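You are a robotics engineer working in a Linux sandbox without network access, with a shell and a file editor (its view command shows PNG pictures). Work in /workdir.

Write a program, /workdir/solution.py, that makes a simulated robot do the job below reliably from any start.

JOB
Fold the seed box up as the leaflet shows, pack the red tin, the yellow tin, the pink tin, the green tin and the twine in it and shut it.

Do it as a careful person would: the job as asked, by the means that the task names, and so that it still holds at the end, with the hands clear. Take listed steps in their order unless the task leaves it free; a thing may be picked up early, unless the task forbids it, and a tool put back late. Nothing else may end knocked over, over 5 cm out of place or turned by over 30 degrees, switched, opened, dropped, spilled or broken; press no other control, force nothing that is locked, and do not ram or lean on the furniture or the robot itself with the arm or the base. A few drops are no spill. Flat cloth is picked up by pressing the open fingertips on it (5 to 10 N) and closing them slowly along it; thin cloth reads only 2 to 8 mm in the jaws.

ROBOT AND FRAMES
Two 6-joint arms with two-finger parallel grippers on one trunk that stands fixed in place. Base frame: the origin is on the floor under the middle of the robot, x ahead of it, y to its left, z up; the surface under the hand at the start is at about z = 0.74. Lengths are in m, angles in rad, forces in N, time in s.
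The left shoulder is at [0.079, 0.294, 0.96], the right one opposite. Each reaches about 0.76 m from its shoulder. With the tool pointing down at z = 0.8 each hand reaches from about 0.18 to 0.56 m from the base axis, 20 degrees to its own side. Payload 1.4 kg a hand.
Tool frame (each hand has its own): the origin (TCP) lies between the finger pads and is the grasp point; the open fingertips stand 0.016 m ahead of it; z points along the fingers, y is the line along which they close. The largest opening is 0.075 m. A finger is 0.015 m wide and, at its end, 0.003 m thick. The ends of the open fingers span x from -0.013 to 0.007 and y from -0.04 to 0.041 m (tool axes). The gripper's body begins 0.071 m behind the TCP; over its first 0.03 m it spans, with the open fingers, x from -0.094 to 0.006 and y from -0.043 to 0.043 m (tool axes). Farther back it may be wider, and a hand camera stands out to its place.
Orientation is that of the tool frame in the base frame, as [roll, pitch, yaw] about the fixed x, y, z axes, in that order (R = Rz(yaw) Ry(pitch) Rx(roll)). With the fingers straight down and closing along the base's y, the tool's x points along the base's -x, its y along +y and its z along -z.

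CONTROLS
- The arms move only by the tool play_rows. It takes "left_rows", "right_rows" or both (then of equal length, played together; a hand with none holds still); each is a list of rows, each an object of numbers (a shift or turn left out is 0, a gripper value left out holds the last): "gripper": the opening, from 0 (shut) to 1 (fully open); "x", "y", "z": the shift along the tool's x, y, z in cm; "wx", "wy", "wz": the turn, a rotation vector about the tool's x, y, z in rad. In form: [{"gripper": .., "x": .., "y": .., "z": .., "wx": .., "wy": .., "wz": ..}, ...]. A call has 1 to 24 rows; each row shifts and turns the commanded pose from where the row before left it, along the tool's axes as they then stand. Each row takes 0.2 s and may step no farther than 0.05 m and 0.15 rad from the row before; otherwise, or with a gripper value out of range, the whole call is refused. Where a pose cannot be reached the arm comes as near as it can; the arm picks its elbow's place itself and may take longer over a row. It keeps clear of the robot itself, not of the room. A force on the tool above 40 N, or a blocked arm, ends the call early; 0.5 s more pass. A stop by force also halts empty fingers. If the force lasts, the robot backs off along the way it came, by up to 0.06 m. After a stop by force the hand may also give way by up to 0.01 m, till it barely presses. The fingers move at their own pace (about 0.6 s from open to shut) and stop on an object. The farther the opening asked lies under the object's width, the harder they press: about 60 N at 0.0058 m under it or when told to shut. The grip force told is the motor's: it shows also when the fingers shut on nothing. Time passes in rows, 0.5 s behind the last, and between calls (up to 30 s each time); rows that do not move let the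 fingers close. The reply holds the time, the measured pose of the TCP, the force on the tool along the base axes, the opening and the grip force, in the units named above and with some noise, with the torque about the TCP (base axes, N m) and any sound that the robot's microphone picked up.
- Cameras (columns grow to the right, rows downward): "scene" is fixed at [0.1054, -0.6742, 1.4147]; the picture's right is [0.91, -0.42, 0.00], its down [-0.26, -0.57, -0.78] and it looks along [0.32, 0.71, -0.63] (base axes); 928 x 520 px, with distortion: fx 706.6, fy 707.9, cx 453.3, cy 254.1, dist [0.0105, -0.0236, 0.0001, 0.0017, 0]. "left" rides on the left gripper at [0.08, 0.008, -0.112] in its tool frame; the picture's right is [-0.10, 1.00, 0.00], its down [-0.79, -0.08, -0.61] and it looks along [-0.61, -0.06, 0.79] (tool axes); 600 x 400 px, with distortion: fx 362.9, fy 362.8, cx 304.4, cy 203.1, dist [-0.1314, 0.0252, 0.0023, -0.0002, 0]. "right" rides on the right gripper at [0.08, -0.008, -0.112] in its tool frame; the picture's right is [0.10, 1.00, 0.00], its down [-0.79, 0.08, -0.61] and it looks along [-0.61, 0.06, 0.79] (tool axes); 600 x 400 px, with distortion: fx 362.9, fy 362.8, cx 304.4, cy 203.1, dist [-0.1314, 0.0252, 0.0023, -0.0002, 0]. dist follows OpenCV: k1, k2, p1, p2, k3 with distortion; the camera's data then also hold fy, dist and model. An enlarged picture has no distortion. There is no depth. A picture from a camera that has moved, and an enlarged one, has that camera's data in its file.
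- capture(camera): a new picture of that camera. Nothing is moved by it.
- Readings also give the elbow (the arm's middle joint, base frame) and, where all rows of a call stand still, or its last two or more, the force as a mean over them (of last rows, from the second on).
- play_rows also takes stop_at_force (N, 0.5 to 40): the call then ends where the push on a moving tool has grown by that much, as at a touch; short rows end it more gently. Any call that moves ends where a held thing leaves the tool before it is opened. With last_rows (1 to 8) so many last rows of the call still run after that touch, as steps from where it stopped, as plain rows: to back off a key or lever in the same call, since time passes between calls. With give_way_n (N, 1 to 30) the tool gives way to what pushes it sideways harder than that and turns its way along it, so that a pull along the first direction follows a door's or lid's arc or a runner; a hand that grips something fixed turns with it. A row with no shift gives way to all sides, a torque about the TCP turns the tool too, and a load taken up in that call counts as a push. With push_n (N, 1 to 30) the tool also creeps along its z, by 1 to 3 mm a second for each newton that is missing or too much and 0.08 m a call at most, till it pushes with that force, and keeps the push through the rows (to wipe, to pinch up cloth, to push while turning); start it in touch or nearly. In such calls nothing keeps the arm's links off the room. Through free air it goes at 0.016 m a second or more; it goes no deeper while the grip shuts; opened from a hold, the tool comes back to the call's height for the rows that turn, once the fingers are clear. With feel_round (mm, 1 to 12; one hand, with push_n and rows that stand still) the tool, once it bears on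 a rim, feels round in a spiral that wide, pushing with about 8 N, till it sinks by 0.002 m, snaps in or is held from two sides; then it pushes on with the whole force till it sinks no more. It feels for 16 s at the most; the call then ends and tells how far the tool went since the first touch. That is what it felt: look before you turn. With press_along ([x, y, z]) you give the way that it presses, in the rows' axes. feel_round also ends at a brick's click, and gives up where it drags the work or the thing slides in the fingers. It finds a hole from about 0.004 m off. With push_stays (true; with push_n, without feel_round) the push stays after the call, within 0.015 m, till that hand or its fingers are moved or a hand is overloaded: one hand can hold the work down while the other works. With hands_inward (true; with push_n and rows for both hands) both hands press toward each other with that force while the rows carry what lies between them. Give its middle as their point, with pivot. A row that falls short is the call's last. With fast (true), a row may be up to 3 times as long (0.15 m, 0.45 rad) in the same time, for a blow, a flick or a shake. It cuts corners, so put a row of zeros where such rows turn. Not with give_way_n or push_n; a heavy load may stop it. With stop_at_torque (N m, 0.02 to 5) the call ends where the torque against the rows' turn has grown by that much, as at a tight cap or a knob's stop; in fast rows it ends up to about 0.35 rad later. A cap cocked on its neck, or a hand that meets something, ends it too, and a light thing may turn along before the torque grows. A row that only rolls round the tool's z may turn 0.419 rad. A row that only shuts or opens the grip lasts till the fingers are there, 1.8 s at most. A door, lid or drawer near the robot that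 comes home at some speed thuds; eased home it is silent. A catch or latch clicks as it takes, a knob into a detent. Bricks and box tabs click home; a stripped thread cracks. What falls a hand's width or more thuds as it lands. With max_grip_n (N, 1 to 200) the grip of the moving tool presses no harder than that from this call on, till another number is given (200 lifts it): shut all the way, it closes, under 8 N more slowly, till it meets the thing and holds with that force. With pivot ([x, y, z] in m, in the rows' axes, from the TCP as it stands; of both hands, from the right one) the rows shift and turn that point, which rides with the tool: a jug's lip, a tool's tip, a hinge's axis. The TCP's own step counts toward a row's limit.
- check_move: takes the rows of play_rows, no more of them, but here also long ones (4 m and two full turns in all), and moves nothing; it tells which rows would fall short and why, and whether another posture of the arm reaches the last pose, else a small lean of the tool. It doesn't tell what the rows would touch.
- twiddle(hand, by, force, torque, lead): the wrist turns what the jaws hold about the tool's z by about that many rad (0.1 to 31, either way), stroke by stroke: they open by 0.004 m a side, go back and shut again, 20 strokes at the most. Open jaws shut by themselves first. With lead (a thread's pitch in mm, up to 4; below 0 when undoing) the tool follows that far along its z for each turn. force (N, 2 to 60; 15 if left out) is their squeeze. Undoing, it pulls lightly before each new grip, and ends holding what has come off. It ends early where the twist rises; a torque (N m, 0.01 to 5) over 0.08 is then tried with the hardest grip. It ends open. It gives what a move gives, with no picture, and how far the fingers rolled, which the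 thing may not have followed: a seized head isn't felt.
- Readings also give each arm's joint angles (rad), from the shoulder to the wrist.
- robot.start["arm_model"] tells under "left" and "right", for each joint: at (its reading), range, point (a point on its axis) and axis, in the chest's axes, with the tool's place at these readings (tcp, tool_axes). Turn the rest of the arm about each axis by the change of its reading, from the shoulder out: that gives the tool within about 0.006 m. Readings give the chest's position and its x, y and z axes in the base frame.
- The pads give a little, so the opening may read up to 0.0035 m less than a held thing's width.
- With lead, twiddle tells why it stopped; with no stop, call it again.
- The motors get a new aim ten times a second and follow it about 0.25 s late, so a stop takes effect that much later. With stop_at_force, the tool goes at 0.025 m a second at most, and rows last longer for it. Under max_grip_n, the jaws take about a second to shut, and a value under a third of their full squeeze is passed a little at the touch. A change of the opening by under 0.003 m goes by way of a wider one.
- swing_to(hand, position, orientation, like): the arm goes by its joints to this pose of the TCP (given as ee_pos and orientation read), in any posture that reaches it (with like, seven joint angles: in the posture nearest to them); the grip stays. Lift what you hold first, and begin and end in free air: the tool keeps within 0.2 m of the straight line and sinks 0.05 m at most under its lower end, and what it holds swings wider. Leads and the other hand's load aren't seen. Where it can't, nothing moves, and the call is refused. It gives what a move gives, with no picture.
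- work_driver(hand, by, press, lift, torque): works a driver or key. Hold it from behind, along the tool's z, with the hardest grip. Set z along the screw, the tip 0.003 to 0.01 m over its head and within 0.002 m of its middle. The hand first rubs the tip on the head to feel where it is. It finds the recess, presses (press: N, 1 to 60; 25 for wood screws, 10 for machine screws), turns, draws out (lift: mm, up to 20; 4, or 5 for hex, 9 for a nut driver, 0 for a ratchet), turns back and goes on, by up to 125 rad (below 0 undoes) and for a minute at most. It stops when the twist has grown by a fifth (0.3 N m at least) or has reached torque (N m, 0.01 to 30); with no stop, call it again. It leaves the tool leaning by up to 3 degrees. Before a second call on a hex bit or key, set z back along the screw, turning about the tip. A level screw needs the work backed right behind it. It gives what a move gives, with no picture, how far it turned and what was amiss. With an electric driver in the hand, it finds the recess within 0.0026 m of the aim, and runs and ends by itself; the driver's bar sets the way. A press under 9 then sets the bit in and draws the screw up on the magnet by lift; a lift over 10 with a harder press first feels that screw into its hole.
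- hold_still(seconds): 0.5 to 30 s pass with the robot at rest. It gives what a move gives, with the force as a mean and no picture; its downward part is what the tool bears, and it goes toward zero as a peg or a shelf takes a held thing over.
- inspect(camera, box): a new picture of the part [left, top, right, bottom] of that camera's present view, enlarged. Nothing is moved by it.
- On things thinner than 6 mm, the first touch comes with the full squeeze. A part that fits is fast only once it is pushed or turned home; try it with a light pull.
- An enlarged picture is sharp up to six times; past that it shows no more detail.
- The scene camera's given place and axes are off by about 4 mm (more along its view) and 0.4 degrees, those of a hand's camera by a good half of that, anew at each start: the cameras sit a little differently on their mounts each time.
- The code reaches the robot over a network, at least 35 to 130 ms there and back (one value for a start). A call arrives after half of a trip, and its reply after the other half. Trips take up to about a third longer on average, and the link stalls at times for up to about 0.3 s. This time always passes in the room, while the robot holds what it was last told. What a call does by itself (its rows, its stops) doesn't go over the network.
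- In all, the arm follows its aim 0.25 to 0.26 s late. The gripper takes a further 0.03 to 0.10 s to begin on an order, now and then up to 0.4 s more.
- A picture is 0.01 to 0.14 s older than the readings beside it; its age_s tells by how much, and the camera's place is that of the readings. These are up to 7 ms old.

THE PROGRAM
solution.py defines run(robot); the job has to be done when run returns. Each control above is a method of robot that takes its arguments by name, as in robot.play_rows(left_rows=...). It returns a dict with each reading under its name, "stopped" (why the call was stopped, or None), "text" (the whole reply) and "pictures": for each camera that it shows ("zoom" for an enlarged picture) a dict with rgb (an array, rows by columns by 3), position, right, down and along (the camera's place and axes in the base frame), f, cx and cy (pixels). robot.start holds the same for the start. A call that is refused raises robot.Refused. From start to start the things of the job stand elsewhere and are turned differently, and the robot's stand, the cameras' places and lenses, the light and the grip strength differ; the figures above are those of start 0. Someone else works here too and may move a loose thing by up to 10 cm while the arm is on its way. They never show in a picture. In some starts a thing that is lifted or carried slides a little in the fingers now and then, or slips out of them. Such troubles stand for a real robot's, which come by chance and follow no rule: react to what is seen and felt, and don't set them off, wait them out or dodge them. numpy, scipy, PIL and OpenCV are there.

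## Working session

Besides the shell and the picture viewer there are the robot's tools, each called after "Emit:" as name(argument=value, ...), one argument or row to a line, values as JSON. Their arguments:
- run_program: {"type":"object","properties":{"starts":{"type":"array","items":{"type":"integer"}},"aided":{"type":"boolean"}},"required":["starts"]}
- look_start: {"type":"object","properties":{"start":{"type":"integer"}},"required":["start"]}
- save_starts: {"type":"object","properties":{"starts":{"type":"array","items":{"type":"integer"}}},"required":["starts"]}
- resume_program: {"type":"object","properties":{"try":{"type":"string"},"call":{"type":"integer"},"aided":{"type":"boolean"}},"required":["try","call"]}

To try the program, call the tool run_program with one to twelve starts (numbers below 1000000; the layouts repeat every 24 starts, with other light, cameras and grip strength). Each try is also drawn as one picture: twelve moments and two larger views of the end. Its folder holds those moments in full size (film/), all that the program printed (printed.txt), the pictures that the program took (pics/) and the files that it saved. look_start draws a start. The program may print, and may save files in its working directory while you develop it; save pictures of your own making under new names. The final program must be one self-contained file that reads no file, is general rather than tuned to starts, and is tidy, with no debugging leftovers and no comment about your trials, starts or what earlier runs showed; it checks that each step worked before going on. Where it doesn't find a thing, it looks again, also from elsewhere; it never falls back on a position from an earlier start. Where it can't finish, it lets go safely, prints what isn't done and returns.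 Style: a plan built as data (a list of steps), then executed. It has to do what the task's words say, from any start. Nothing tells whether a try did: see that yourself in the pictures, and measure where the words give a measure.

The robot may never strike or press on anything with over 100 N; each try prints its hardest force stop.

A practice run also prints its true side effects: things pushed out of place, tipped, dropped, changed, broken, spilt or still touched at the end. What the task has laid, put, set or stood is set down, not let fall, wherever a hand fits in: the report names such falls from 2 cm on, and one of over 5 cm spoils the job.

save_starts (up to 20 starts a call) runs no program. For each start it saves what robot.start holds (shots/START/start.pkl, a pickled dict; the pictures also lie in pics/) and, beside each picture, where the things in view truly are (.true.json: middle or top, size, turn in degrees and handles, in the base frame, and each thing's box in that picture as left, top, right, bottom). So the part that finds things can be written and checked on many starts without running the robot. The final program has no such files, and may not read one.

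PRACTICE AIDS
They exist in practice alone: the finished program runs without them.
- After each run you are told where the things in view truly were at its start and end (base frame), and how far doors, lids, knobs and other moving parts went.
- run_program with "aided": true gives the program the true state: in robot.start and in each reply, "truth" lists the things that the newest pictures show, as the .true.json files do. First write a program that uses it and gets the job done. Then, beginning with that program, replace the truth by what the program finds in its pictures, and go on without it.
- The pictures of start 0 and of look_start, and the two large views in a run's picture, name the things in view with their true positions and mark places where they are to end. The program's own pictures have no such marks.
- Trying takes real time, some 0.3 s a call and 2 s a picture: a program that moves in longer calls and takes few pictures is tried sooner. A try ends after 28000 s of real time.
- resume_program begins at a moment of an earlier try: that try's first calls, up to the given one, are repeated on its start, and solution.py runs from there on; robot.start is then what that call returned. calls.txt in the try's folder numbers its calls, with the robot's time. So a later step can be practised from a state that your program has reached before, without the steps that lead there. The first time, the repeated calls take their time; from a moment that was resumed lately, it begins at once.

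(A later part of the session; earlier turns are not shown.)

View /tmp/all.png

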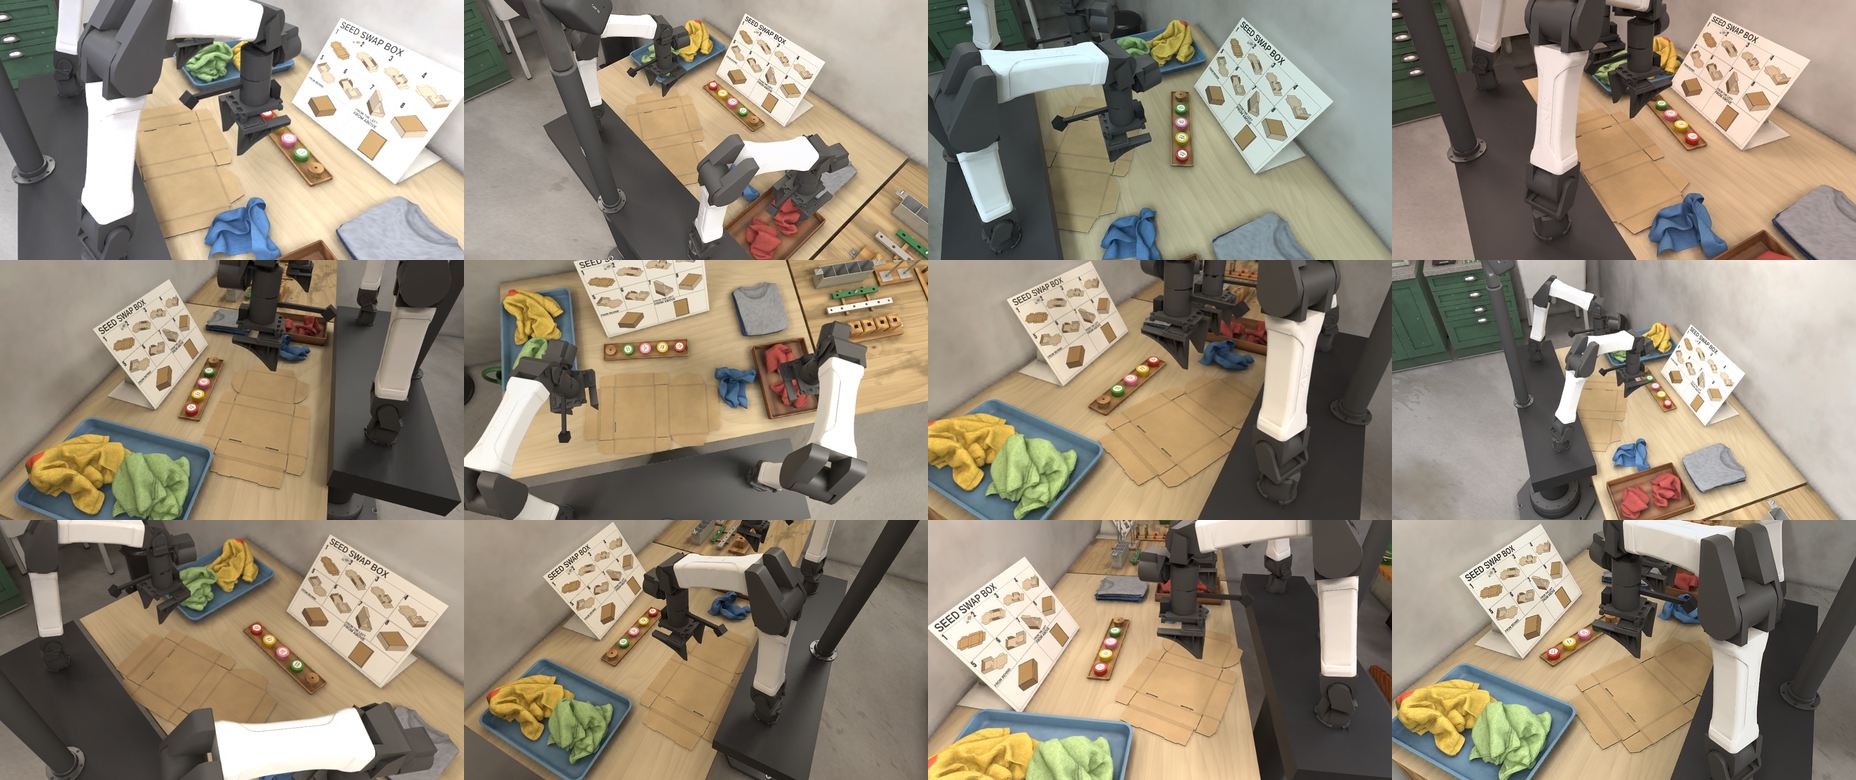

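View /workdir/shots/5/pics/000_scene.png

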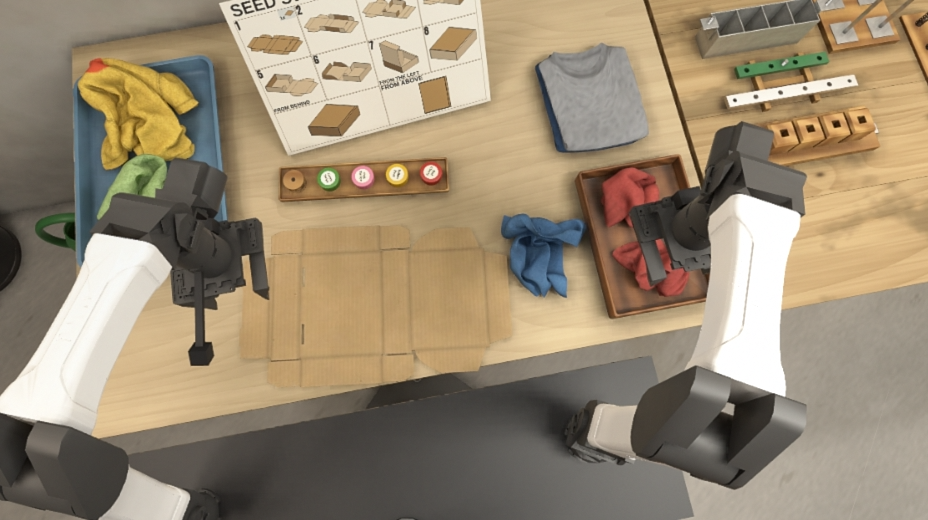

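View /workdir/shots/4/pics/000_scene.png

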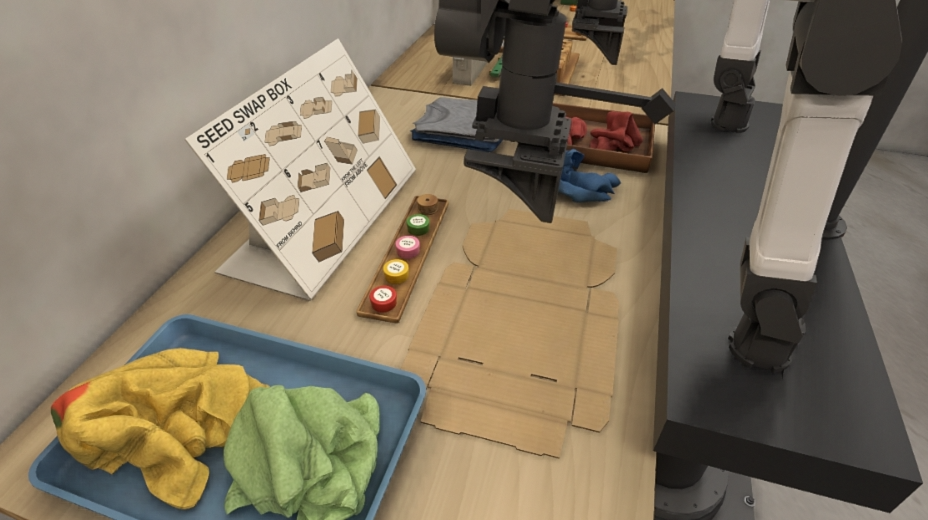

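```bash
cd /workdir; cat > /tmp/g.py <<'E'
import json,pickle,numpy as np
from collections import defaultdict
D=defaultdict(lambda: defaultdict(list))
for i in range(12):
    T={}
    for c in ['scene','left','right']:
        for t in json.load(open(f'shots/{i}/pics/000_{c}.true.json'))['things']: T[t['name']]=t
    b=T['seed box']; c=np.array(b['centre']); a=np.radians(b['yaw']-180)
    R=np.array([[np.cos(a),-np.sin(a),0],[np.sin(a),np.cos(a),0],[0,0,1]])
    for k,t in T.items():
        if k.startswith('seed box '):
            for f in ['centre','pivot','top']:
                if f in t: D[k][f].append(R.T@(np.array(t[f])-c))
            if 'handles' in t: D[k]['handle'].append(R.T@(np.array(t['handles'][0])-c))
            if 'axis' in t: D[k]['axis'].append(R.T@np.array(t['axis'])/1000)
            if 'shut_open' in t: D[k]['so'].append(np.array(t['shut_open'])/1000)
for k in sorted(D):
    print(k,len(list(D[k].values())[0]),{f:np.round(np.mean(v,0)*1000,1).tolist() for f,v in D[k].items()})
E
python3 /tmp/g.py; pip list 2>/dev/null; which gcc g++ cc clang
```

```text
seed box back wall 9 {'centre': [-0.3, -102.4, 0.0], 'pivot': [-0.1, -76.7, -0.1], 'axis': [-1.0, -0.0, 0.0], 'so': [90.0, 0.0]}
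seed box front wall 12 {'centre': [-0.1, 102.2, 0.0], 'pivot': [-0.1, 76.7, 0.0], 'axis': [1.0, 0.0, 0.0], 'so': [90.0, 0.0]}
seed box inner wall 7 {'centre': [-0.0, 159.6, 0.0], 'pivot': [-0.5, 134.2, 0.0], 'handle': [-0.1, 176.6, 0.0], 'axis': [1.0, -0.0, 0.0], 'so': [90.0, 0.0]}
seed box inside 12 {'top': [-0.2, -1.8, 1.9]}
seed box left back ear 6 {'centre': [121.6, -101.9, 0.0], 'pivot': [122.4, -73.7, -0.2], 'handle': [111.3, -123.9, 0.0], 'axis': [-1.0, 0.0, 0.0], 'so': [90.0, 0.0]}
seed box left front ear 5 {'centre': [121.6, 102.7, 0.0], 'pivot': [122.5, 73.3, 0.0], 'handle': [111.5, 125.3, 0.0], 'axis': [1.0, 0.0, 0.0], 'so': [90.0, 0.0]}
seed box left lid wing 7 {'centre': [110.6, -202.9, 0.0], 'pivot': [91.2, -199.7, 0.0], 'handle': [126.0, -214.8, 0.0], 'axis': [-0.0, -1.0, 0.0], 'so': [90.0, 0.0]}
seed box left side 6 {'centre': [122.2, 0.1, 0.0], 'pivot': [96.2, -0.0, 0.0], 'axis': [0.0, -1.0, 0.0], 'so': [90.0, 0.0]}
seed box lid 7 {'centre': [-0.8, -199.6, 0.0], 'pivot': [-0.6, -127.7, 0.0], 'axis': [-1.0, 0.0, 0.0], 'so': [90.0, 0.0]}
seed box lid flap 4 {'centre': [-1.7, -291.8, 0.0], 'pivot': [-1.4, -270.3, 0.0], 'handle': [-1.6, -305.6, 0.0], 'axis': [-1.0, 0.0, 0.0], 'so': [90.0, 0.0]}
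seed box right back ear 1 {'centre': [-122.0, -102.0, -1.0], 'pivot': [-123.0, -74.0, -1.0], 'handle': [-118.0, -124.0, -1.0], 'axis': [-1.0, 0.0, 0.0], 'so': [90.0, 0.0]}
seed box right front ear 7 {'centre': [-122.3, 102.2, 0.0], 'pivot': [-123.1, 73.0, 0.0], 'handle': [-118.1, 124.9, 0.0], 'axis': [1.0, 0.0, 0.0], 'so': [90.0, 0.0]}
seed box right lid wing 1 {'centre': [-113.4, -201.3, 0.0], 'pivot': [-93.9, -198.5, 0.0], 'handle': [-128.9, -213.3, 0.0], 'axis': [0.0, 1.0, 0.0], 'so': [90.0, 0.0]}
seed box right side 9 {'centre': [-122.3, 0.1, 0.0], 'pivot': [-96.8, -0.0, 0.0], 'axis': [-0.0, 1.0, 0.0], 'so': [90.0, 0.0]}
seed box wall top 10 {'centre': [-0.1, 131.1, 0.0], 'pivot': [-0.3, 127.8, 0.0], 'axis': [1.0, 0.0, 0.0], 'so': [90.0, 0.0]}which: no gcc in (/usr/local/sbin:/usr/local/bin:/usr/sbin:/usr/bin:/sbin:/bin)
which: no g++ in (/usr/local/sbin:/usr/local/bin:/usr/sbin:/usr/bin:/sbin:/bin)
which: no cc in (/usr/local/sbin:/usr/local/bin:/usr/sbin:/usr/bin:/sbin:/bin)
which: no clang in (/usr/local/sbin:/usr/local/bin:/usr/sbin:/usr/bin:/sbin:/bin)
```

```bash
cd /workdir; cat > solution.py <<'E'
import numpy as np, pickle, time, os, sys
def show(r,t0):
    print('---',round(time.time()-t0,2),'s real', list(r.get('pictures',{}).keys()), r['stopped'])
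    print(r['text'])
def run(robot):
    print(os.getcwd(), os.listdir('.'), sys.version, [m for m in dir(robot) if not m.startswith('_')])
    t0=time.time(); r=robot.play_rows(left_rows=[{}]*2); show(r,t0)
    t0=time.time(); r=robot.play_rows(left_rows=[{'z':1}]*5); show(r,t0)
    t0=time.time(); r=robot.play_rows(left_rows=[{}]*2); show(r,t0)
    t0=time.time(); r=robot.play_rows(left_rows=[{'z':-1}]*5); show(r,t0)
    t0=time.time(); r=robot.check_move(left_rows=[{'x':-100}]); show(r,t0)
    t0=time.time(); r=robot.check_move(left_rows=[{'x':-1}]); show(r,t0)
    t0=time.time(); r=robot.hold_still(seconds=10); show(r,t0)
    t0=time.time(); r=robot.capture(camera='left'); show(r,t0); print(r.keys(), r['pictures']['left'].keys())
    t0=time.time(); r=robot.play_rows(left_rows=[{'y':-1,'gripper':0}]*10); show(r,t0)
    t0=time.time(); r=robot.play_rows(left_rows=[{'z':2}]*8); show(r,t0)
    t0=time.time(); r=robot.play_rows(left_rows=[{'z':0.5}]*14,stop_at_force=4); show(r,t0)
    t0=time.time(); r=robot.play_rows(left_rows=[{}]*2); show(r,t0)
    for i in range(4):
        t0=time.time(); r=robot.play_rows(left_rows=[{'z':0.3},{},{}]); show(r,t0)
    t0=time.time(); r=robot.capture(camera='left'); show(r,t0)
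    t0=time.time(); r=robot.capture(camera='scene'); show(r,t0)
E
```

```text
(no output)
```

Emit:
run_program(
  starts=[0],
  aided=true,
)

```text
start 0: the program ran to its end; ended at 30 s after 18 calls; force stops 0; side effects: swap box is still touched; picture: runs/003_start0/film.png
truly, at the start (base frame, m): seed box middle [0.29, 0.097, 0.741], turned 173.0 degrees; red tin middle [0.596, 0.084, 0.755], turned -31.0 degrees; seed box inside top [0.29, 0.095, 0.743], turned 173.0 degrees; yellow tin middle [0.595, 0.018, 0.755], turned -14.0 degrees; pink tin middle [0.593, -0.048, 0.755], turned 3.0 degrees; green tin middle [0.592, -0.114, 0.755], turned 20.0 degrees; twine middle [0.59, -0.18, 0.756], turned -91.0 degrees; hand towel middle [0.34, -0.266, 0.76]; seed box front wall middle [0.303, 0.198, 0.741], turned to -0.0 degrees (shut 90.0, open 0.0); seed box wall top middle [0.307, 0.227, 0.741], turned to 0.0 degrees (shut 90.0, open 0.0); seed box left lid wing middle [0.374, -0.118, 0.741], turned to 0.0 degrees (shut 90.0, open 0.0); seed box inner wall middle [0.311, 0.255, 0.741], turned to 0.0 degrees (shut 90.0, open 0.0); seed box left front ear middle [0.424, 0.183, 0.741], turned to -0.0 degrees (shut 90.0, open 0.0); seed box lid flap middle [0.252, -0.192, 0.741], turned to 0.0 degrees (shut 90.0, open 0.0); seed box lid middle [0.264, -0.101, 0.741], turned to -0.0 degrees (shut 90.0, open 0.0); seed box left side middle [0.411, 0.081, 0.741], turned to -0.0 degrees (shut 90.0, open 0.0)
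truly, at the end (base frame, m): seed box middle [0.29, 0.097, 0.741], turned 173.0 degrees; red tin middle [0.596, 0.084, 0.755], turned -31.0 degrees; seed box inside top [0.29, 0.095, 0.743], turned 173.0 degrees; yellow tin middle [0.595, 0.018, 0.755], turned -14.0 degrees; pink tin middle [0.593, -0.048, 0.755], turned 3.0 degrees; green tin middle [0.592, -0.114, 0.755], turned 20.0 degrees; twine middle [0.59, -0.18, 0.756], turned -91.0 degrees; seed box left side middle [0.411, 0.081, 0.741], turned to 0.0 degrees (shut 90.0, open 0.0); seed box front wall middle [0.303, 0.198, 0.741], turned to 0.0 degrees (shut 90.0, open 0.0); seed box left front ear middle [0.424, 0.183, 0.742], turned to 0.0 degrees (shut 90.0, open 0.0); seed box left back ear middle [0.398, -0.02, 0.741], turned to 0.0 degrees (shut 90.0, open 0.0); seed box back wall middle [0.277, -0.004, 0.741], turned to 0.0 degrees (shut 90.0, open 0.0); seed box wall top middle [0.307, 0.227, 0.742], turned to -0.0 degrees (shut 90.0, open 0.0); seed box inner wall middle [0.311, 0.255, 0.742], turned to -0.0 degrees (shut 90.0, open 0.0); seed box right side middle [0.169, 0.113, 0.741], turned to 0.0 degrees (shut 90.0, open 0.0); hand towel middle [0.34, -0.266, 0.76]
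truly, parts that move: seed box front wall turns from 90 (shut) to 0 (open) degrees: -0 at the start, -0 to -0 on the way, 0 at the end; seed box wall top turns from 90 (shut) to 0 (open) degrees: 0 at the start, 0 to 0 on the way, -0 at the end; seed box left lid wing turns from 90 (shut) to 0 (open) degrees: 0 at the start, 0 to 0 on the way, 0 at the end; seed box inner wall turns from 90 (shut) to 0 (open) degrees: 0 at the start, 0 to 0 on the way, -0 at the end; seed box left front ear turns from 90 (shut) to 0 (open) degrees: -0 at the start, -0 to -0 on the way, 0 at the end; seed box lid flap turns from 90 (shut) to 0 (open) degrees: 0 at the start, 0 to 0 on the way, 0 at the end; seed box lid turns from 90 (shut) to 0 (open) degrees: -0 at the start, -0 to -0 on the way, -0 at the end; seed box left side turns from 90 (shut) to 0 (open) degrees: -0 at the start, -0 to -0 on the way, 0 at the end
left_finger_force: 40.7
left_joint angles: [0.565, 0.723, 0.0, 1.763, 0.637, 1.573, 0.564]
left_elbow: [0.2243, 0.1963, 1.1542]
right_ee_pos: [0.35, -0.1813, 0.9524]
right_orientation: [3.131, -0.002, -3.14]
right_contact_force: [0.1, -0.3, 1.0]
right_mean force: [0.12, 0.01, -0.13]
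right_torque: [-0.02, -0.01, 0.0]
right_gripper_width: 0.0751
right_finger_force: 0.1
right_joint angles: [0.337, 0.318, 0.0, 1.564, 1.258, 1.56, 0.335]
right_elbow: [0.1557, -0.2671, 1.2134]
left joints allow a turn about the tool's z of: [2.793, -1.396]
chest position: [0.0003, 0.0, 0.9602]
chest axes: [[1.0, 0.0, 0.0], [0.0, 1.0, 0.0], [0.0, 0.0, 1.0]]
--- 1.29 s real [] None
time_s: 28.2
left_ee_pos: [0.3504, 0.0882, 0.759]
left_orientation: [-3.133, 0.018, 3.14]
left_contact_force: [-0.4, -0.3, 5.6]
left_mean force: [-0.48, 0.15, 4.8]
left_torque: [0.05, 0.0, -0.01]
left_gripper_width: 0.0
left_finger_force: 40.4
left_joint angles: [0.565, 0.724, 0.0, 1.765, 0.635, 1.573, 0.564]
left_elbow: [0.2243, 0.1963, 1.1542]
right_ee_pos: [0.35, -0.1813, 0.9524]
right_orientation: [3.131, -0.002, -3.14]
right_contact_force: [0.0, -0.5, -0.2]
right_mean force: [-0.15, 0.09, -0.23]
right_torque: [0.02, -0.01, 0.01]
right_gripper_width: 0.0751
right_finger_force: 0.1
right_joint angles: [0.337, 0.318, 0.0, 1.564, 1.258, 1.56, 0.335]
right_elbow: [0.1557, -0.2671, 1.2134]
left joints allow a turn about the tool's z of: [2.793, -1.396]
chest position: [0.0003, 0.0, 0.9602]
chest axes: [[1.0, 0.0, 0.0001], [0.0, 1.0, 0.0], [-0.0001, 0.0, 1.0]]
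--- 1.32 s real [] None
time_s: 29.4
left_ee_pos: [0.3503, 0.0881, 0.7588]
left_orientation: [-3.133, 0.016, 3.14]
left_contact_force: [-1.1, 1.5, 6.4]
left_mean force: [-0.95, 1.06, 5.62]
left_torque: [0.06, -0.02, 0.05]
left_gripper_width: 0.0
left_finger_force: 39.8
left_joint angles: [0.565, 0.724, 0.0, 1.763, 0.635, 1.573, 0.564]
left_elbow: [0.2211, 0.1945, 1.1585]
right_ee_pos: [0.35, -0.1813, 0.9524]
right_orientation: [3.131, -0.002, -3.14]
right_contact_force: [0.2, 0.1, 0.0]
right_mean force: [0.2, 0.2, -0.12]
right_torque: [0.0, 0.01, 0.01]
right_gripper_width: 0.0751
right_finger_force: 0.0
right_joint angles: [0.337, 0.318, 0.0, 1.564, 1.258, 1.56, 0.335]
right_elbow: [0.1557, -0.2671, 1.2134]
left joints allow a turn about the tool's z of: [2.793, -1.396]
chest position: [0.0002, 0.0, 0.9602]
chest axes: [[1.0, 0.0, 0.0001], [0.0, 1.0, 0.0], [-0.0001, 0.0, 1.0]]
--- 1.26 s real ['left'] None
taken
--- 1.62 s real ['scene'] None
taken
```

```bash
cd /workdir; ls runs; cat runs/003*/printed.txt | grep -v '^right_\|^chest' | head -230
```

```text
002_start0
003_start0
/workdir/runs/003_start0 ['.link', 'solution.py', 'printed.txt', 'pics'] 3.13.15 (main, Aug  5 2026, 12:25:43) [GCC 15.3.0] ['Refused', 'start']
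--- 0.69 s real [] None
time_s: 1.0
left_ee_pos: [0.347, 0.1922, 0.9533]
left_orientation: [3.136, 0.008, 3.14]
left_contact_force: [0.1, 0.4, 0.2]
left_mean force: [-0.14, 0.23, -0.01]
left_torque: [-0.02, 0.01, 0.02]
left_gripper_width: 0.075
left_finger_force: 0.0
left_joint angles: [0.318, 0.288, 0.0, 1.599, 1.248, 1.578, 0.318]
left_elbow: [0.1492, 0.2692, 1.2115]
left joints allow a turn about the tool's z of: [2.443, -1.745]
--- 1.14 s real [] None
time_s: 2.6
left_ee_pos: [0.3498, 0.1907, 0.9082]
left_orientation: [3.142, 0.021, 3.142]
left_contact_force: [0.4, -0.4, 1.0]
left_torque: [0.01, 0.03, 0.0]
left_gripper_width: 0.075
left_finger_force: 0.0
left_joint angles: [0.319, 0.316, 0.0, 1.744, 1.065, 1.578, 0.319]
left_elbow: [0.1553, 0.2671, 1.2097]
left joints allow a turn about the tool's z of: [2.443, -1.745]
--- 0.74 s real [] None
time_s: 3.6
left_ee_pos: [0.3499, 0.1914, 0.908]
left_orientation: [3.142, 0.021, -3.14]
left_contact_force: [0.5, -0.3, 0.9]
left_mean force: [0.41, -0.15, 0.87]
left_torque: [-0.01, 0.01, 0.05]
left_gripper_width: 0.075
left_finger_force: 0.0
left_joint angles: [0.318, 0.316, 0.0, 1.744, 1.065, 1.578, 0.318]
left_elbow: [0.1553, 0.2671, 1.2097]
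left joints allow a turn about the tool's z of: [2.443, -1.745]
--- 1.16 s real [] None
time_s: 5.2
left_ee_pos: [0.3454, 0.1921, 0.947]
left_orientation: [3.131, -0.011, 3.14]
left_contact_force: [-0.6, 1.1, -2.1]
left_torque: [-0.04, -0.05, -0.04]
left_gripper_width: 0.075
left_finger_force: 0.0
left_joint angles: [0.319, 0.304, 0.0, 1.607, 1.243, 1.578, 0.318]
left_elbow: [0.1544, 0.2691, 1.2144]
left joints allow a turn about the tool's z of: [2.443, -1.745]
--- 0.96 s real [] None
left hand would fall short: row 1 (row 1: joint 4 at its end (1 is at the shoulder); short by 0.881 m and 0.0 rad; no clear posture reaches the last pose from here)
--- 0.13 s real [] None
every row is in reach
--- 6.37 s real [] None
time_s: 16.0
left_ee_pos: [0.3463, 0.1917, 0.9475]
left_orientation: [3.133, -0.007, 3.14]
left_contact_force: [0.7, 1.0, -0.4]
left_mean force: [0.11, 0.12, -1.06]
left_torque: [-0.02, -0.05, 0.0]
left_gripper_width: 0.075
left_finger_force: 0.0
left_joint angles: [0.319, 0.302, 0.0, 1.606, 1.243, 1.578, 0.318]
left_elbow: [0.1544, 0.2691, 1.2144]
--- 1.77 s real ['left'] None
taken
dict_keys(['stopped', 'text', 'taken', 'truth', 'pictures']) dict_keys(['position', 'right', 'down', 'along', 'f', 'cx', 'cy', 'fy', 'dist', 'model', 'age_s', 'rgb'])
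--- 2.01 s real [] None
time_s: 18.7
left_ee_pos: [0.3457, 0.0931, 0.9543]
left_orientation: [-3.136, 0.012, 3.136]
left_contact_force: [-3.0, 1.7, -1.7]
left_torque: [-0.06, -0.01, -0.03]
left_gripper_width: 0.0
left_finger_force: 40.4
left_joint angles: [0.562, 0.445, 0.0, 1.377, 1.306, 1.573, 0.557]
left_elbow: [0.1744, 0.2277, 1.1957]
left joints allow a turn about the tool's z of: [2.793, -1.396]
--- 1.74 s real [] None
time_s: 20.9
left_ee_pos: [0.3497, 0.089, 0.798]
left_orientation: [-3.135, 0.018, 3.138]
left_contact_force: [-1.3, 2.3, 2.1]
left_torque: [0.0, 0.02, -0.02]
left_gripper_width: 0.0
left_finger_force: 40.6
left_joint angles: [0.565, 0.634, 0.0, 1.735, 0.754, 1.573, 0.562]
left_elbow: [0.2075, 0.2042, 1.1737]
left joints allow a turn about the tool's z of: [2.793, -1.396]
--- 2.31 s real [] stopped in row 10 (left hand): the force on the tool changed by as much as was asked; the commanded pose now lies on the row's line, as far along as the tool got
time_s: 23.6
left_ee_pos: [0.3501, 0.0884, 0.7598]
left_orientation: [-3.133, 0.016, 3.14]
left_contact_force: [1.1, -0.2, 1.2]
left_torque: [0.01, -0.07, -0.02]
left_gripper_width: 0.0
left_finger_force: 40.3
left_joint angles: [0.565, 0.723, 0.0, 1.763, 0.639, 1.573, 0.564]
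left_elbow: [0.2243, 0.1963, 1.1542]
left joints allow a turn about the tool's z of: [2.793, -1.396]
stopped in row 10 (left hand): the force on the tool changed by as much as was asked; the commanded pose now lies on the row's line, as far along as the tool got
--- 1.74 s real [] None
time_s: 24.6
left_ee_pos: [0.35, 0.0882, 0.7598]
left_orientation: [-3.133, 0.016, 3.14]
left_contact_force: [-0.2, -0.7, 1.3]
left_mean force: [0.2, 0.09, 1.26]
left_torque: [0.01, 0.0, 0.02]
left_gripper_width: 0.0
left_finger_force: 40.0
left_joint angles: [0.565, 0.723, 0.0, 1.763, 0.639, 1.573, 0.564]
left_elbow: [0.2243, 0.1963, 1.1542]
left joints allow a turn about the tool's z of: [2.793, -1.396]
--- 1.3 s real [] None
time_s: 25.8
left_ee_pos: [0.3502, 0.0882, 0.7596]
left_orientation: [-3.133, 0.016, 3.14]
left_contact_force: [0.3, -0.5, 2.1]
left_mean force: [-0.17, 0.02, 1.64]
left_torque: [0.03, -0.02, 0.03]
left_gripper_width: 0.0
left_finger_force: 40.4
left_joint angles: [0.565, 0.723, 0.0, 1.763, 0.639, 1.573, 0.564]
left_elbow: [0.2243, 0.1963, 1.1542]
left joints allow a turn about the tool's z of: [2.793, -1.396]
--- 1.45 s real [] None
time_s: 27.0
left_ee_pos: [0.3502, 0.0881, 0.7593]
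left_orientation: [-3.133, 0.018, 3.14]
left_contact_force: [0.9, -0.2, 2.5]
left_mean force: [-0.17, 0.13, 2.81]
left_torque: [0.03, -0.05, 0.01]
left_gripper_width: 0.0
left_finger_force: 40.7
left_joint angles: [0.565, 0.723, 0.0, 1.763, 0.637, 1.573, 0.564]
left_elbow: [0.2243, 0.1963, 1.1542]
left joints allow a turn about the tool's z of: [2.793, -1.396]
--- 1.29 s real [] None
time_s: 28.2
left_ee_pos: [0.3504, 0.0882, 0.759]
left_orientation: [-3.133, 0.018, 3.14]
left_contact_force: [-0.4, -0.3, 5.6]
left_mean force: [-0.48, 0.15, 4.8]
left_torque: [0.05, 0.0, -0.01]
left_gripper_width: 0.0
left_finger_force: 40.4
left_joint angles: [0.565, 0.724, 0.0, 1.765, 0.635, 1.573, 0.564]
left_elbow: [0.2243, 0.1963, 1.1542]
left joints allow a turn about the tool's z of: [2.793, -1.396]
--- 1.32 s real [] None
time_s: 29.4
left_ee_pos: [0.3503, 0.0881, 0.7588]
left_orientation: [-3.133, 0.016, 3.14]
left_contact_force: [-1.1, 1.5, 6.4]
left_mean force: [-0.95, 1.06, 5.62]
left_torque: [0.06, -0.02, 0.05]
left_gripper_width: 0.0
left_finger_force: 39.8
left_joint angles: [0.565, 0.724, 0.0, 1.763, 0.635, 1.573, 0.564]
left_elbow: [0.2211, 0.1945, 1.1585]
left joints allow a turn about the tool's z of: [2.793, -1.396]
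--- 1.26 s real ['left'] None
taken
--- 1.62 s real ['scene'] None
taken
```

```bash
cd /workdir; ls runs/003_start0/pics runs/003_start0/film; cat runs/003_start0/calls.txt
```

```text
runs/003_start0/film:
00_0s.png
01_5s.png
02_5s.png
03_16s.png
04_16s.png
05_24s.png
06_24s.png
07_29s.png
08_29s.png
09_30s.png
10_30s.png
11_30s.png

runs/003_start0/pics:
000_left.json
000_left.png
000_right.json
000_right.png
000_scene.json
000_scene.png
010_left.json
010_left.png
021_left.json
021_left.png
022_scene.json
022_scene.png
1 1.0 s play_rows
2 2.6 s play_rows
3 3.6 s play_rows
4 5.2 s play_rows
5 5.3 s check_move
6 5.4 s check_move
7 16.0 s hold_still
8 16.1 s capture
9 18.7 s play_rows
10 20.9 s play_rows
11 23.6 s play_rows
12 24.6 s play_rows
13 25.8 s play_rows
14 27.0 s play_rows
15 28.2 s play_rows
16 29.4 s play_rows
17 29.5 s capture
18 29.6 s capture
```

View /workdir/runs/003_start0/film.png

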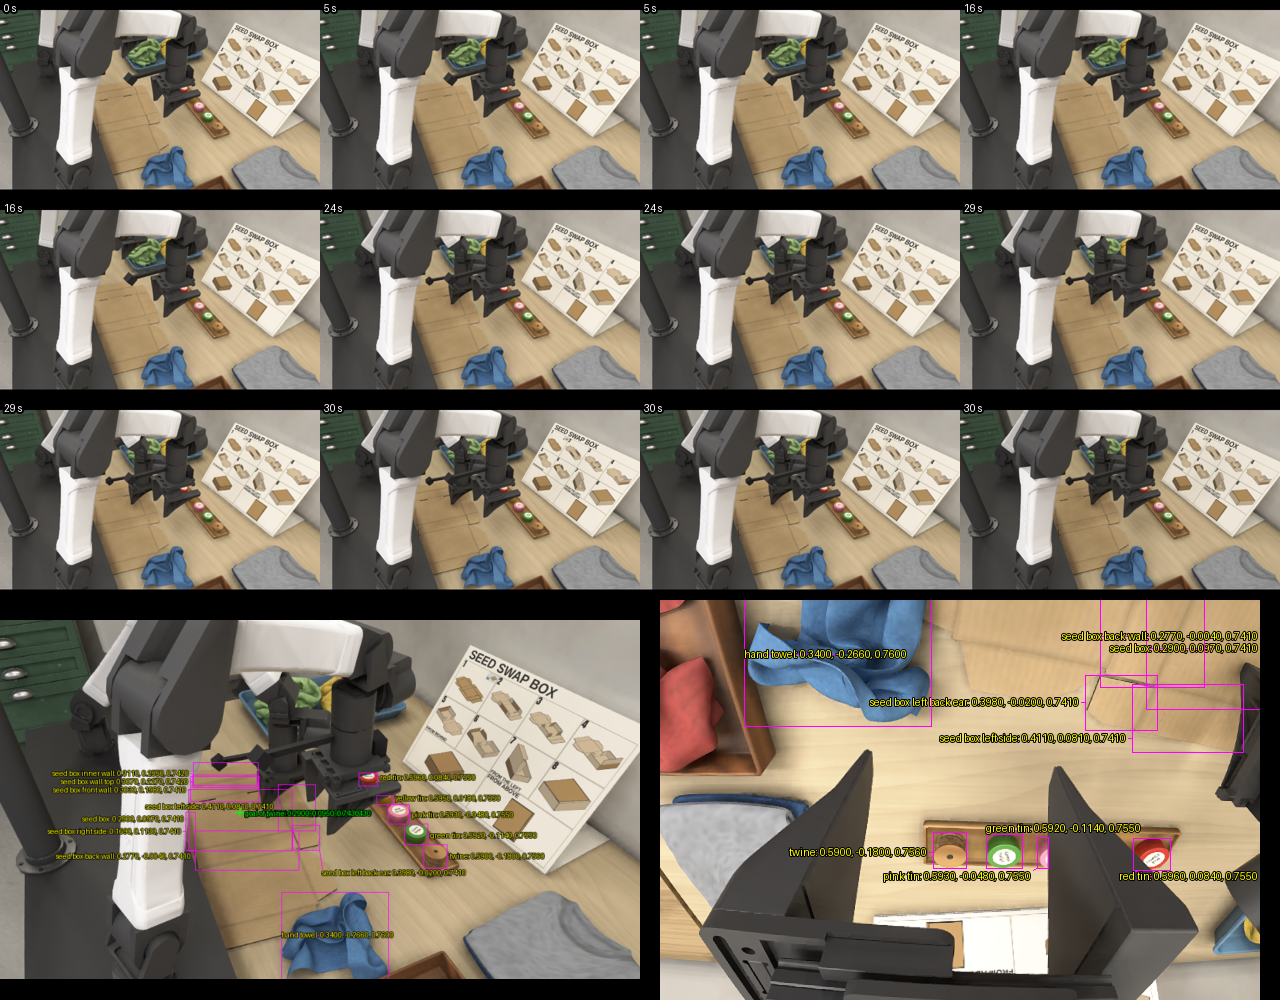

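```bash
mkdir -p /workdir/dev; cd /workdir; cat > /tmp/k.py <<'E'
import pickle,numpy as np,re
from scipy.spatial.transform import Rotation as Ro
np.set_printoptions(precision=4,suppress=True,linewidth=160)
def fk(m,q):
    R=np.eye(3);p=np.zeros(3)
    for i in range(7):
        if i==2: continue
        a=np.array(m['axis'][i]);a/=np.linalg.norm(a);c=np.array(m['point'][i])
        Ri=Ro.from_rotvec(a*(q[i]-m['at'][i])).as_matrix()
        p=p+R@(c-Ri@c);R=R@Ri
    return R@np.array(m['tool_axes']).T, R@np.array(m['tcp'])+p+[0,0,0.96]
s=pickle.load(open('shots/0/start.pkl','rb'));m=s['arm_model']['left']
t=open('runs/003_start0/printed.txt').read()
for p,o,q in zip(re.findall(r'left_ee_pos: (.*)',t),re.findall(r'left_orientation: (.*)',t),re.findall(r'left_joint angles: (.*)',t)):
    R,P=fk(m,eval(q)); print(P-eval(p),Ro.from_matrix(R@Ro.from_euler('xyz',eval(o)).as_matrix().T).as_rotvec())
for i in range(12):
  s=pickle.load(open(f'shots/{i}/start.pkl','rb'))
  for h in ['left','right']:
    m=s['arm_model'][h]
    q0=[0,0,0,np.pi/2,0,np.pi/2,0]
    R,P=fk(m,q0); print(i,h,P,Ro.from_matrix(R).as_rotvec(), m['range'][0])
def pts(m,q):
    R=np.eye(3);p=np.zeros(3)
    for i in range(7):
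        if i==2: continue
        a=np.array(m['axis'][i]);a/=np.linalg.norm(a);c=np.array(m['point'][i])
        print(i,R@c+p,R@a)
        Ri=Ro.from_rotvec(a*(q[i]-m['at'][i])).as_matrix()
        p=p+R@(c-Ri@c);R=R@Ri
    print(fk(m,q))
for h in ['left','right']: pts(s['arm_model'][h],q0)
for i in range(12):
  s=pickle.load(open(f'shots/{i}/start.pkl','rb'))
  for h in ['left','right']:
    c=s['pictures'][h];R=Ro.from_euler('xyz',s[h+'_orientation']).as_matrix()
    print(i,h,R.T@(c['position']-s[h+'_ee_pos']),R.T@c['right'],R.T@c['along'],c['f'],c['cx'],c['cy'],c['dist'],c['rgb'].shape, s['pictures']['scene']['rgb'].shape)
E
python3 /tmp/k.py
```

```text
[ 0.      0.0001 -0.    ] [-0.0007 -0.0005  0.0015]
[-0.0006  0.0005 -0.0005] [ 0.0021  0.003  -0.0004]
[-0.0006  0.0002 -0.0003] [ 0.0021  0.003  -0.0016]
[ 0.0005  0.0003 -0.0002] [ 0.0002 -0.0014  0.0005]
[-0.0001  0.0006  0.0001] [ 0.0013 -0.0003  0.0005]
[-0.0002  0.0001  0.0004] [ 0.0004 -0.0007  0.0006]
[-0.      0.0001  0.0001] [-0.0014  0.0011  0.0006]
[ 0.0002  0.0002 -0.0004] [0.0017 0.0008 0.0006]
[ 0.0003  0.0004 -0.0004] [0.0017 0.0008 0.0006]
[ 0.0001  0.0004 -0.0002] [0.0017 0.0008 0.0006]
[0.0005 0.0002 0.    ] [0.0006 0.0011 0.0006]
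[-0.0001  0.0004 -0.0004] [0.0011 0.002  0.0006]
[0.0007 0.0001 0.0001] [ 0.0001 -0.0017  0.0006]
0 left [0.5653 0.3    1.24  ] [-0.      1.5708 -0.    ] [-2.58309, 3.01942]
0 right [ 0.5653 -0.3     1.24  ] [ 0.0001  1.5707 -0.0001] [-2.58309, 3.01942]
1 left [0.5653 0.3    1.24  ] [-0.0001  1.5708 -0.    ] [-2.58309, 3.01942]
1 right [ 0.5653 -0.2999  1.24  ] [-0.      1.5708  0.    ] [-2.58309, 3.01942]
2 left [0.5653 0.3    1.24  ] [-0.0001  1.5707 -0.    ] [-2.58309, 3.01942]
2 right [ 0.5653 -0.3     1.2398] [0.     1.5709 0.0001] [-2.58309, 3.01942]
3 left [0.5654 0.3    1.2399] [-0.0001  1.5709 -0.    ] [-2.58309, 3.01942]
3 right [ 0.5653 -0.3     1.2401] [-0.0001  1.5707 -0.0001] [-2.58309, 3.01942]
4 left [0.5654 0.3    1.2401] [0.     1.5706 0.    ] [-2.58309, 3.01942]
4 right [ 0.5653 -0.3     1.2399] [-0.0001  1.5708 -0.    ] [-2.58309, 3.01942]
5 left [0.5653 0.3    1.24  ] [-0.      1.5708 -0.    ] [-2.58309, 3.01942]
5 right [ 0.5653 -0.3     1.2401] [-0.0001  1.5708 -0.0001] [-2.58309, 3.01942]
6 left [0.5652 0.3    1.24  ] [-0.      1.5707 -0.    ] [-2.58309, 3.01942]
6 right [ 0.5654 -0.3     1.2401] [0.0001 1.5708 0.0001] [-2.58309, 3.01942]
7 left [0.5654 0.3    1.24  ] [-0.0001  1.5709 -0.    ] [-2.58309, 3.01942]
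7 right [ 0.5652 -0.2999  1.24  ] [-0.      1.5709  0.0002] [-2.58309, 3.01942]
8 left [0.5653 0.3    1.24  ] [ 0.      1.5708 -0.0002] [-2.58309, 3.01942]
8 right [ 0.5654 -0.3     1.24  ] [-0.      1.5708  0.    ] [-2.58309, 3.01942]
9 left [0.5653 0.3    1.24  ] [-0.      1.5708  0.0001] [-2.58309, 3.01942]
9 right [ 0.5654 -0.3     1.2401] [-0.0001  1.5706 -0.0001] [-2.58309, 3.01942]
10 left [0.5652 0.3    1.2401] [ 0.0001  1.5708 -0.0001] [-2.58309, 3.01942]
10 right [ 0.5653 -0.3     1.2399] [ 0.      1.5708 -0.0001] [-2.58309, 3.01942]
11 left [0.5654 0.2999 1.2399] [0.0001 1.571  0.0001] [-2.58309, 3.01942]
11 right [ 0.5653 -0.3     1.24  ] [-0.0002  1.5707 -0.0001] [-2.58309, 3.01942]
0 [ 0.06    0.3    -0.0409] [ 0.  0. -1.]
1 [ 0.08  0.3  -0.  ] [-0.  1.  0.]
3 [0.08  0.3   0.264] [-0.  1.  0.]
4 [0.325  0.2999 0.324 ] [-0.  1. -0.]
5 [0.3991 0.3    0.3635] [0.0002 0.     1.    ]
6 [0.4343 0.3    0.3239] [-1.     -0.      0.0002]
(array([[-0.0002, -0.    ,  1.    ],
       [ 0.0001,  1.    ,  0.    ],
       [-1.    ,  0.0001, -0.0002]]), array([0.5654, 0.2999, 1.2399]))
0 [ 0.06   -0.3    -0.0409] [0. 0. 1.]
1 [ 0.08 -0.3   0.  ] [-0.0001  1.      0.    ]
3 [ 0.08  -0.3    0.264] [-0.0001  1.      0.    ]
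4 [ 0.325 -0.3    0.324] [-0.0001  1.     -0.    ]
5 [ 0.3989 -0.3     0.3635] [ 0.0001  0.     -1.    ]
6 [ 0.4343 -0.2999  0.324 ] [1.     0.0001 0.0001]
(array([[ 0.0001, -0.0001,  1.    ],
       [-0.0001,  1.    ,  0.0001],
       [-1.    , -0.0002,  0.0001]]), array([ 0.5653, -0.3   ,  1.24  ]))
0 left [ 0.0788  0.0088 -0.1119] [-0.0968  0.9954 -0.    ] [-0.6101 -0.0593  0.7902] 362.9 304.4 203.1 [-0.1314  0.0252  0.0023 -0.0002  0.    ] (400, 600, 3) (520, 928, 3)
0 right [ 0.0789 -0.0075 -0.111 ] [0.099  0.995  0.0015] [-0.6093  0.0595  0.7908] 362.9 304.4 203.1 [-0.1314  0.0252  0.0023 -0.0002  0.    ] (400, 600, 3) (520, 928, 3)
1 left [ 0.0805  0.0071 -0.1119] [-0.0979  0.9952  0.0007] [-0.6094 -0.0605  0.7906] 362.9 304.4 203.1 [-0.1314  0.0252  0.0023 -0.0002  0.    ] (400, 600, 3) (520, 928, 3)
1 right [ 0.0797 -0.0079 -0.111 ] [0.0988 0.9951 0.0006] [-0.6096  0.06    0.7905] 362.9 304.4 203.1 [-0.1314  0.0252  0.0023 -0.0002  0.    ] (400, 600, 3) (520, 928, 3)
2 left [ 0.0785  0.0073 -0.1117] [-0.0974  0.9952 -0.0012] [-0.61   -0.0587  0.7902] 362.9 304.4 203.1 [-0.1314  0.0252  0.0023 -0.0002  0.    ] (400, 600, 3) (520, 928, 3)
2 right [ 0.0793 -0.0082 -0.1108] [ 0.0973  0.9952 -0.0006] [-0.6099  0.0601  0.7902] 362.9 304.4 203.1 [-0.1314  0.0252  0.0023 -0.0002  0.    ] (400, 600, 3) (520, 928, 3)
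3 left [ 0.0781  0.0081 -0.1123] [-0.0971  0.9953  0.0013] [-0.6082 -0.0603  0.7915] 362.9 304.4 203.1 [-0.1314  0.0252  0.0023 -0.0002  0.    ] (400, 600, 3) (520, 928, 3)
3 right [ 0.0793 -0.0078 -0.1114] [0.0994 0.9951 0.0015] [-0.6089  0.0596  0.7909] 362.9 304.4 203.1 [-0.1314  0.0252  0.0023 -0.0002  0.    ] (400, 600, 3) (520, 928, 3)
4 left [ 0.0789  0.0089 -0.1121] [-0.0977  0.9952 -0.0008] [-0.6092 -0.0592  0.7908] 362.9 304.4 203.1 [-0.1314  0.0252  0.0023 -0.0002  0.    ] (400, 600, 3) (520, 928, 3)
4 right [ 0.0792 -0.0072 -0.1109] [ 0.096   0.9953 -0.0009] [-0.6089  0.0594  0.7911] 362.9 304.4 203.1 [-0.1314  0.0252  0.0023 -0.0002  0.    ] (400, 600, 3) (520, 928, 3)
5 left [ 0.0788  0.0086 -0.1119] [-0.0974  0.9953 -0.0012] [-0.6105 -0.0588  0.7898] 362.9 304.4 203.1 [-0.1314  0.0252  0.0023 -0.0002  0.    ] (400, 600, 3) (520, 928, 3)
5 right [ 0.0794 -0.0075 -0.1112] [ 0.0963  0.9954 -0.0016] [-0.6098  0.0604  0.7903] 362.9 304.4 203.1 [-0.1314  0.0252  0.0023 -0.0002  0.    ] (400, 600, 3) (520, 928, 3)
6 left [ 0.0806  0.0076 -0.112 ] [-0.0989  0.9951  0.0001] [-0.6086 -0.0606  0.7911] 362.9 304.4 203.1 [-0.1314  0.0252  0.0023 -0.0002  0.    ] (400, 600, 3) (520, 928, 3)
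6 right [ 0.0797 -0.0076 -0.1113] [ 0.0947  0.9955 -0.0005] [-0.609   0.0583  0.791 ] 362.9 304.4 203.1 [-0.1314  0.0252  0.0023 -0.0002  0.    ] (400, 600, 3) (520, 928, 3)
7 left [ 0.0779  0.0083 -0.1122] [-0.0973  0.9952 -0.0008] [-0.6094 -0.0589  0.7907] 362.9 304.4 203.1 [-0.1314  0.0252  0.0023 -0.0002  0.    ] (400, 600, 3) (520, 928, 3)
7 right [ 0.0793 -0.0079 -0.1104] [ 0.097   0.9953 -0.    ] [-0.6093  0.0594  0.7906] 362.9 304.4 203.1 [-0.1314  0.0252  0.0023 -0.0002  0.    ] (400, 600, 3) (520, 928, 3)
8 left [ 0.0807  0.0077 -0.1119] [-0.0968  0.9953 -0.0007] [-0.6092 -0.0588  0.7908] 362.9 304.4 203.1 [-0.1314  0.0252  0.0023 -0.0002  0.    ] (400, 600, 3) (520, 928, 3)
8 right [ 0.0798 -0.0074 -0.111 ] [0.0966 0.9953 0.0007] [-0.6096  0.0587  0.7905] 362.9 304.4 203.1 [-0.1314  0.0252  0.0023 -0.0002  0.    ] (400, 600, 3) (520, 928, 3)
9 left [ 0.0801  0.0092 -0.1122] [-0.0983  0.9952 -0.0011] [-0.6088 -0.0592  0.7912] 362.9 304.4 203.1 [-0.1314  0.0252  0.0023 -0.0002  0.    ] (400, 600, 3) (520, 928, 3)
9 right [ 0.0793 -0.0076 -0.1112] [ 0.0965  0.9953 -0.0024] [-0.6092  0.0609  0.7908] 362.9 304.4 203.1 [-0.1314  0.0252  0.0023 -0.0002  0.    ] (400, 600, 3) (520, 928, 3)
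10 left [ 0.0781  0.0071 -0.1118] [-0.0979  0.9953  0.0011] [-0.61   -0.0608  0.79  ] 362.9 304.4 203.1 [-0.1314  0.0252  0.0023 -0.0002  0.    ] (400, 600, 3) (520, 928, 3)
10 right [ 0.0794 -0.0081 -0.1108] [0.0973 0.9952 0.0003] [-0.6089  0.0593  0.791 ] 362.9 304.4 203.1 [-0.1314  0.0252  0.0023 -0.0002  0.    ] (400, 600, 3) (520, 928, 3)
11 left [ 0.078   0.0081 -0.112 ] [-0.0977  0.9952  0.0004] [-0.6078 -0.06    0.7917] 362.9 304.4 203.1 [-0.1314  0.0252  0.0023 -0.0002  0.    ] (400, 600, 3) (520, 928, 3)
11 right [ 0.0791 -0.0077 -0.1109] [ 0.0973  0.9952 -0.0002] [-0.6087  0.0596  0.7912] 362.9 304.4 203.1 [-0.1314  0.0252  0.0023 -0.0002  0.    ] (400, 600, 3) (520, 928, 3)
```

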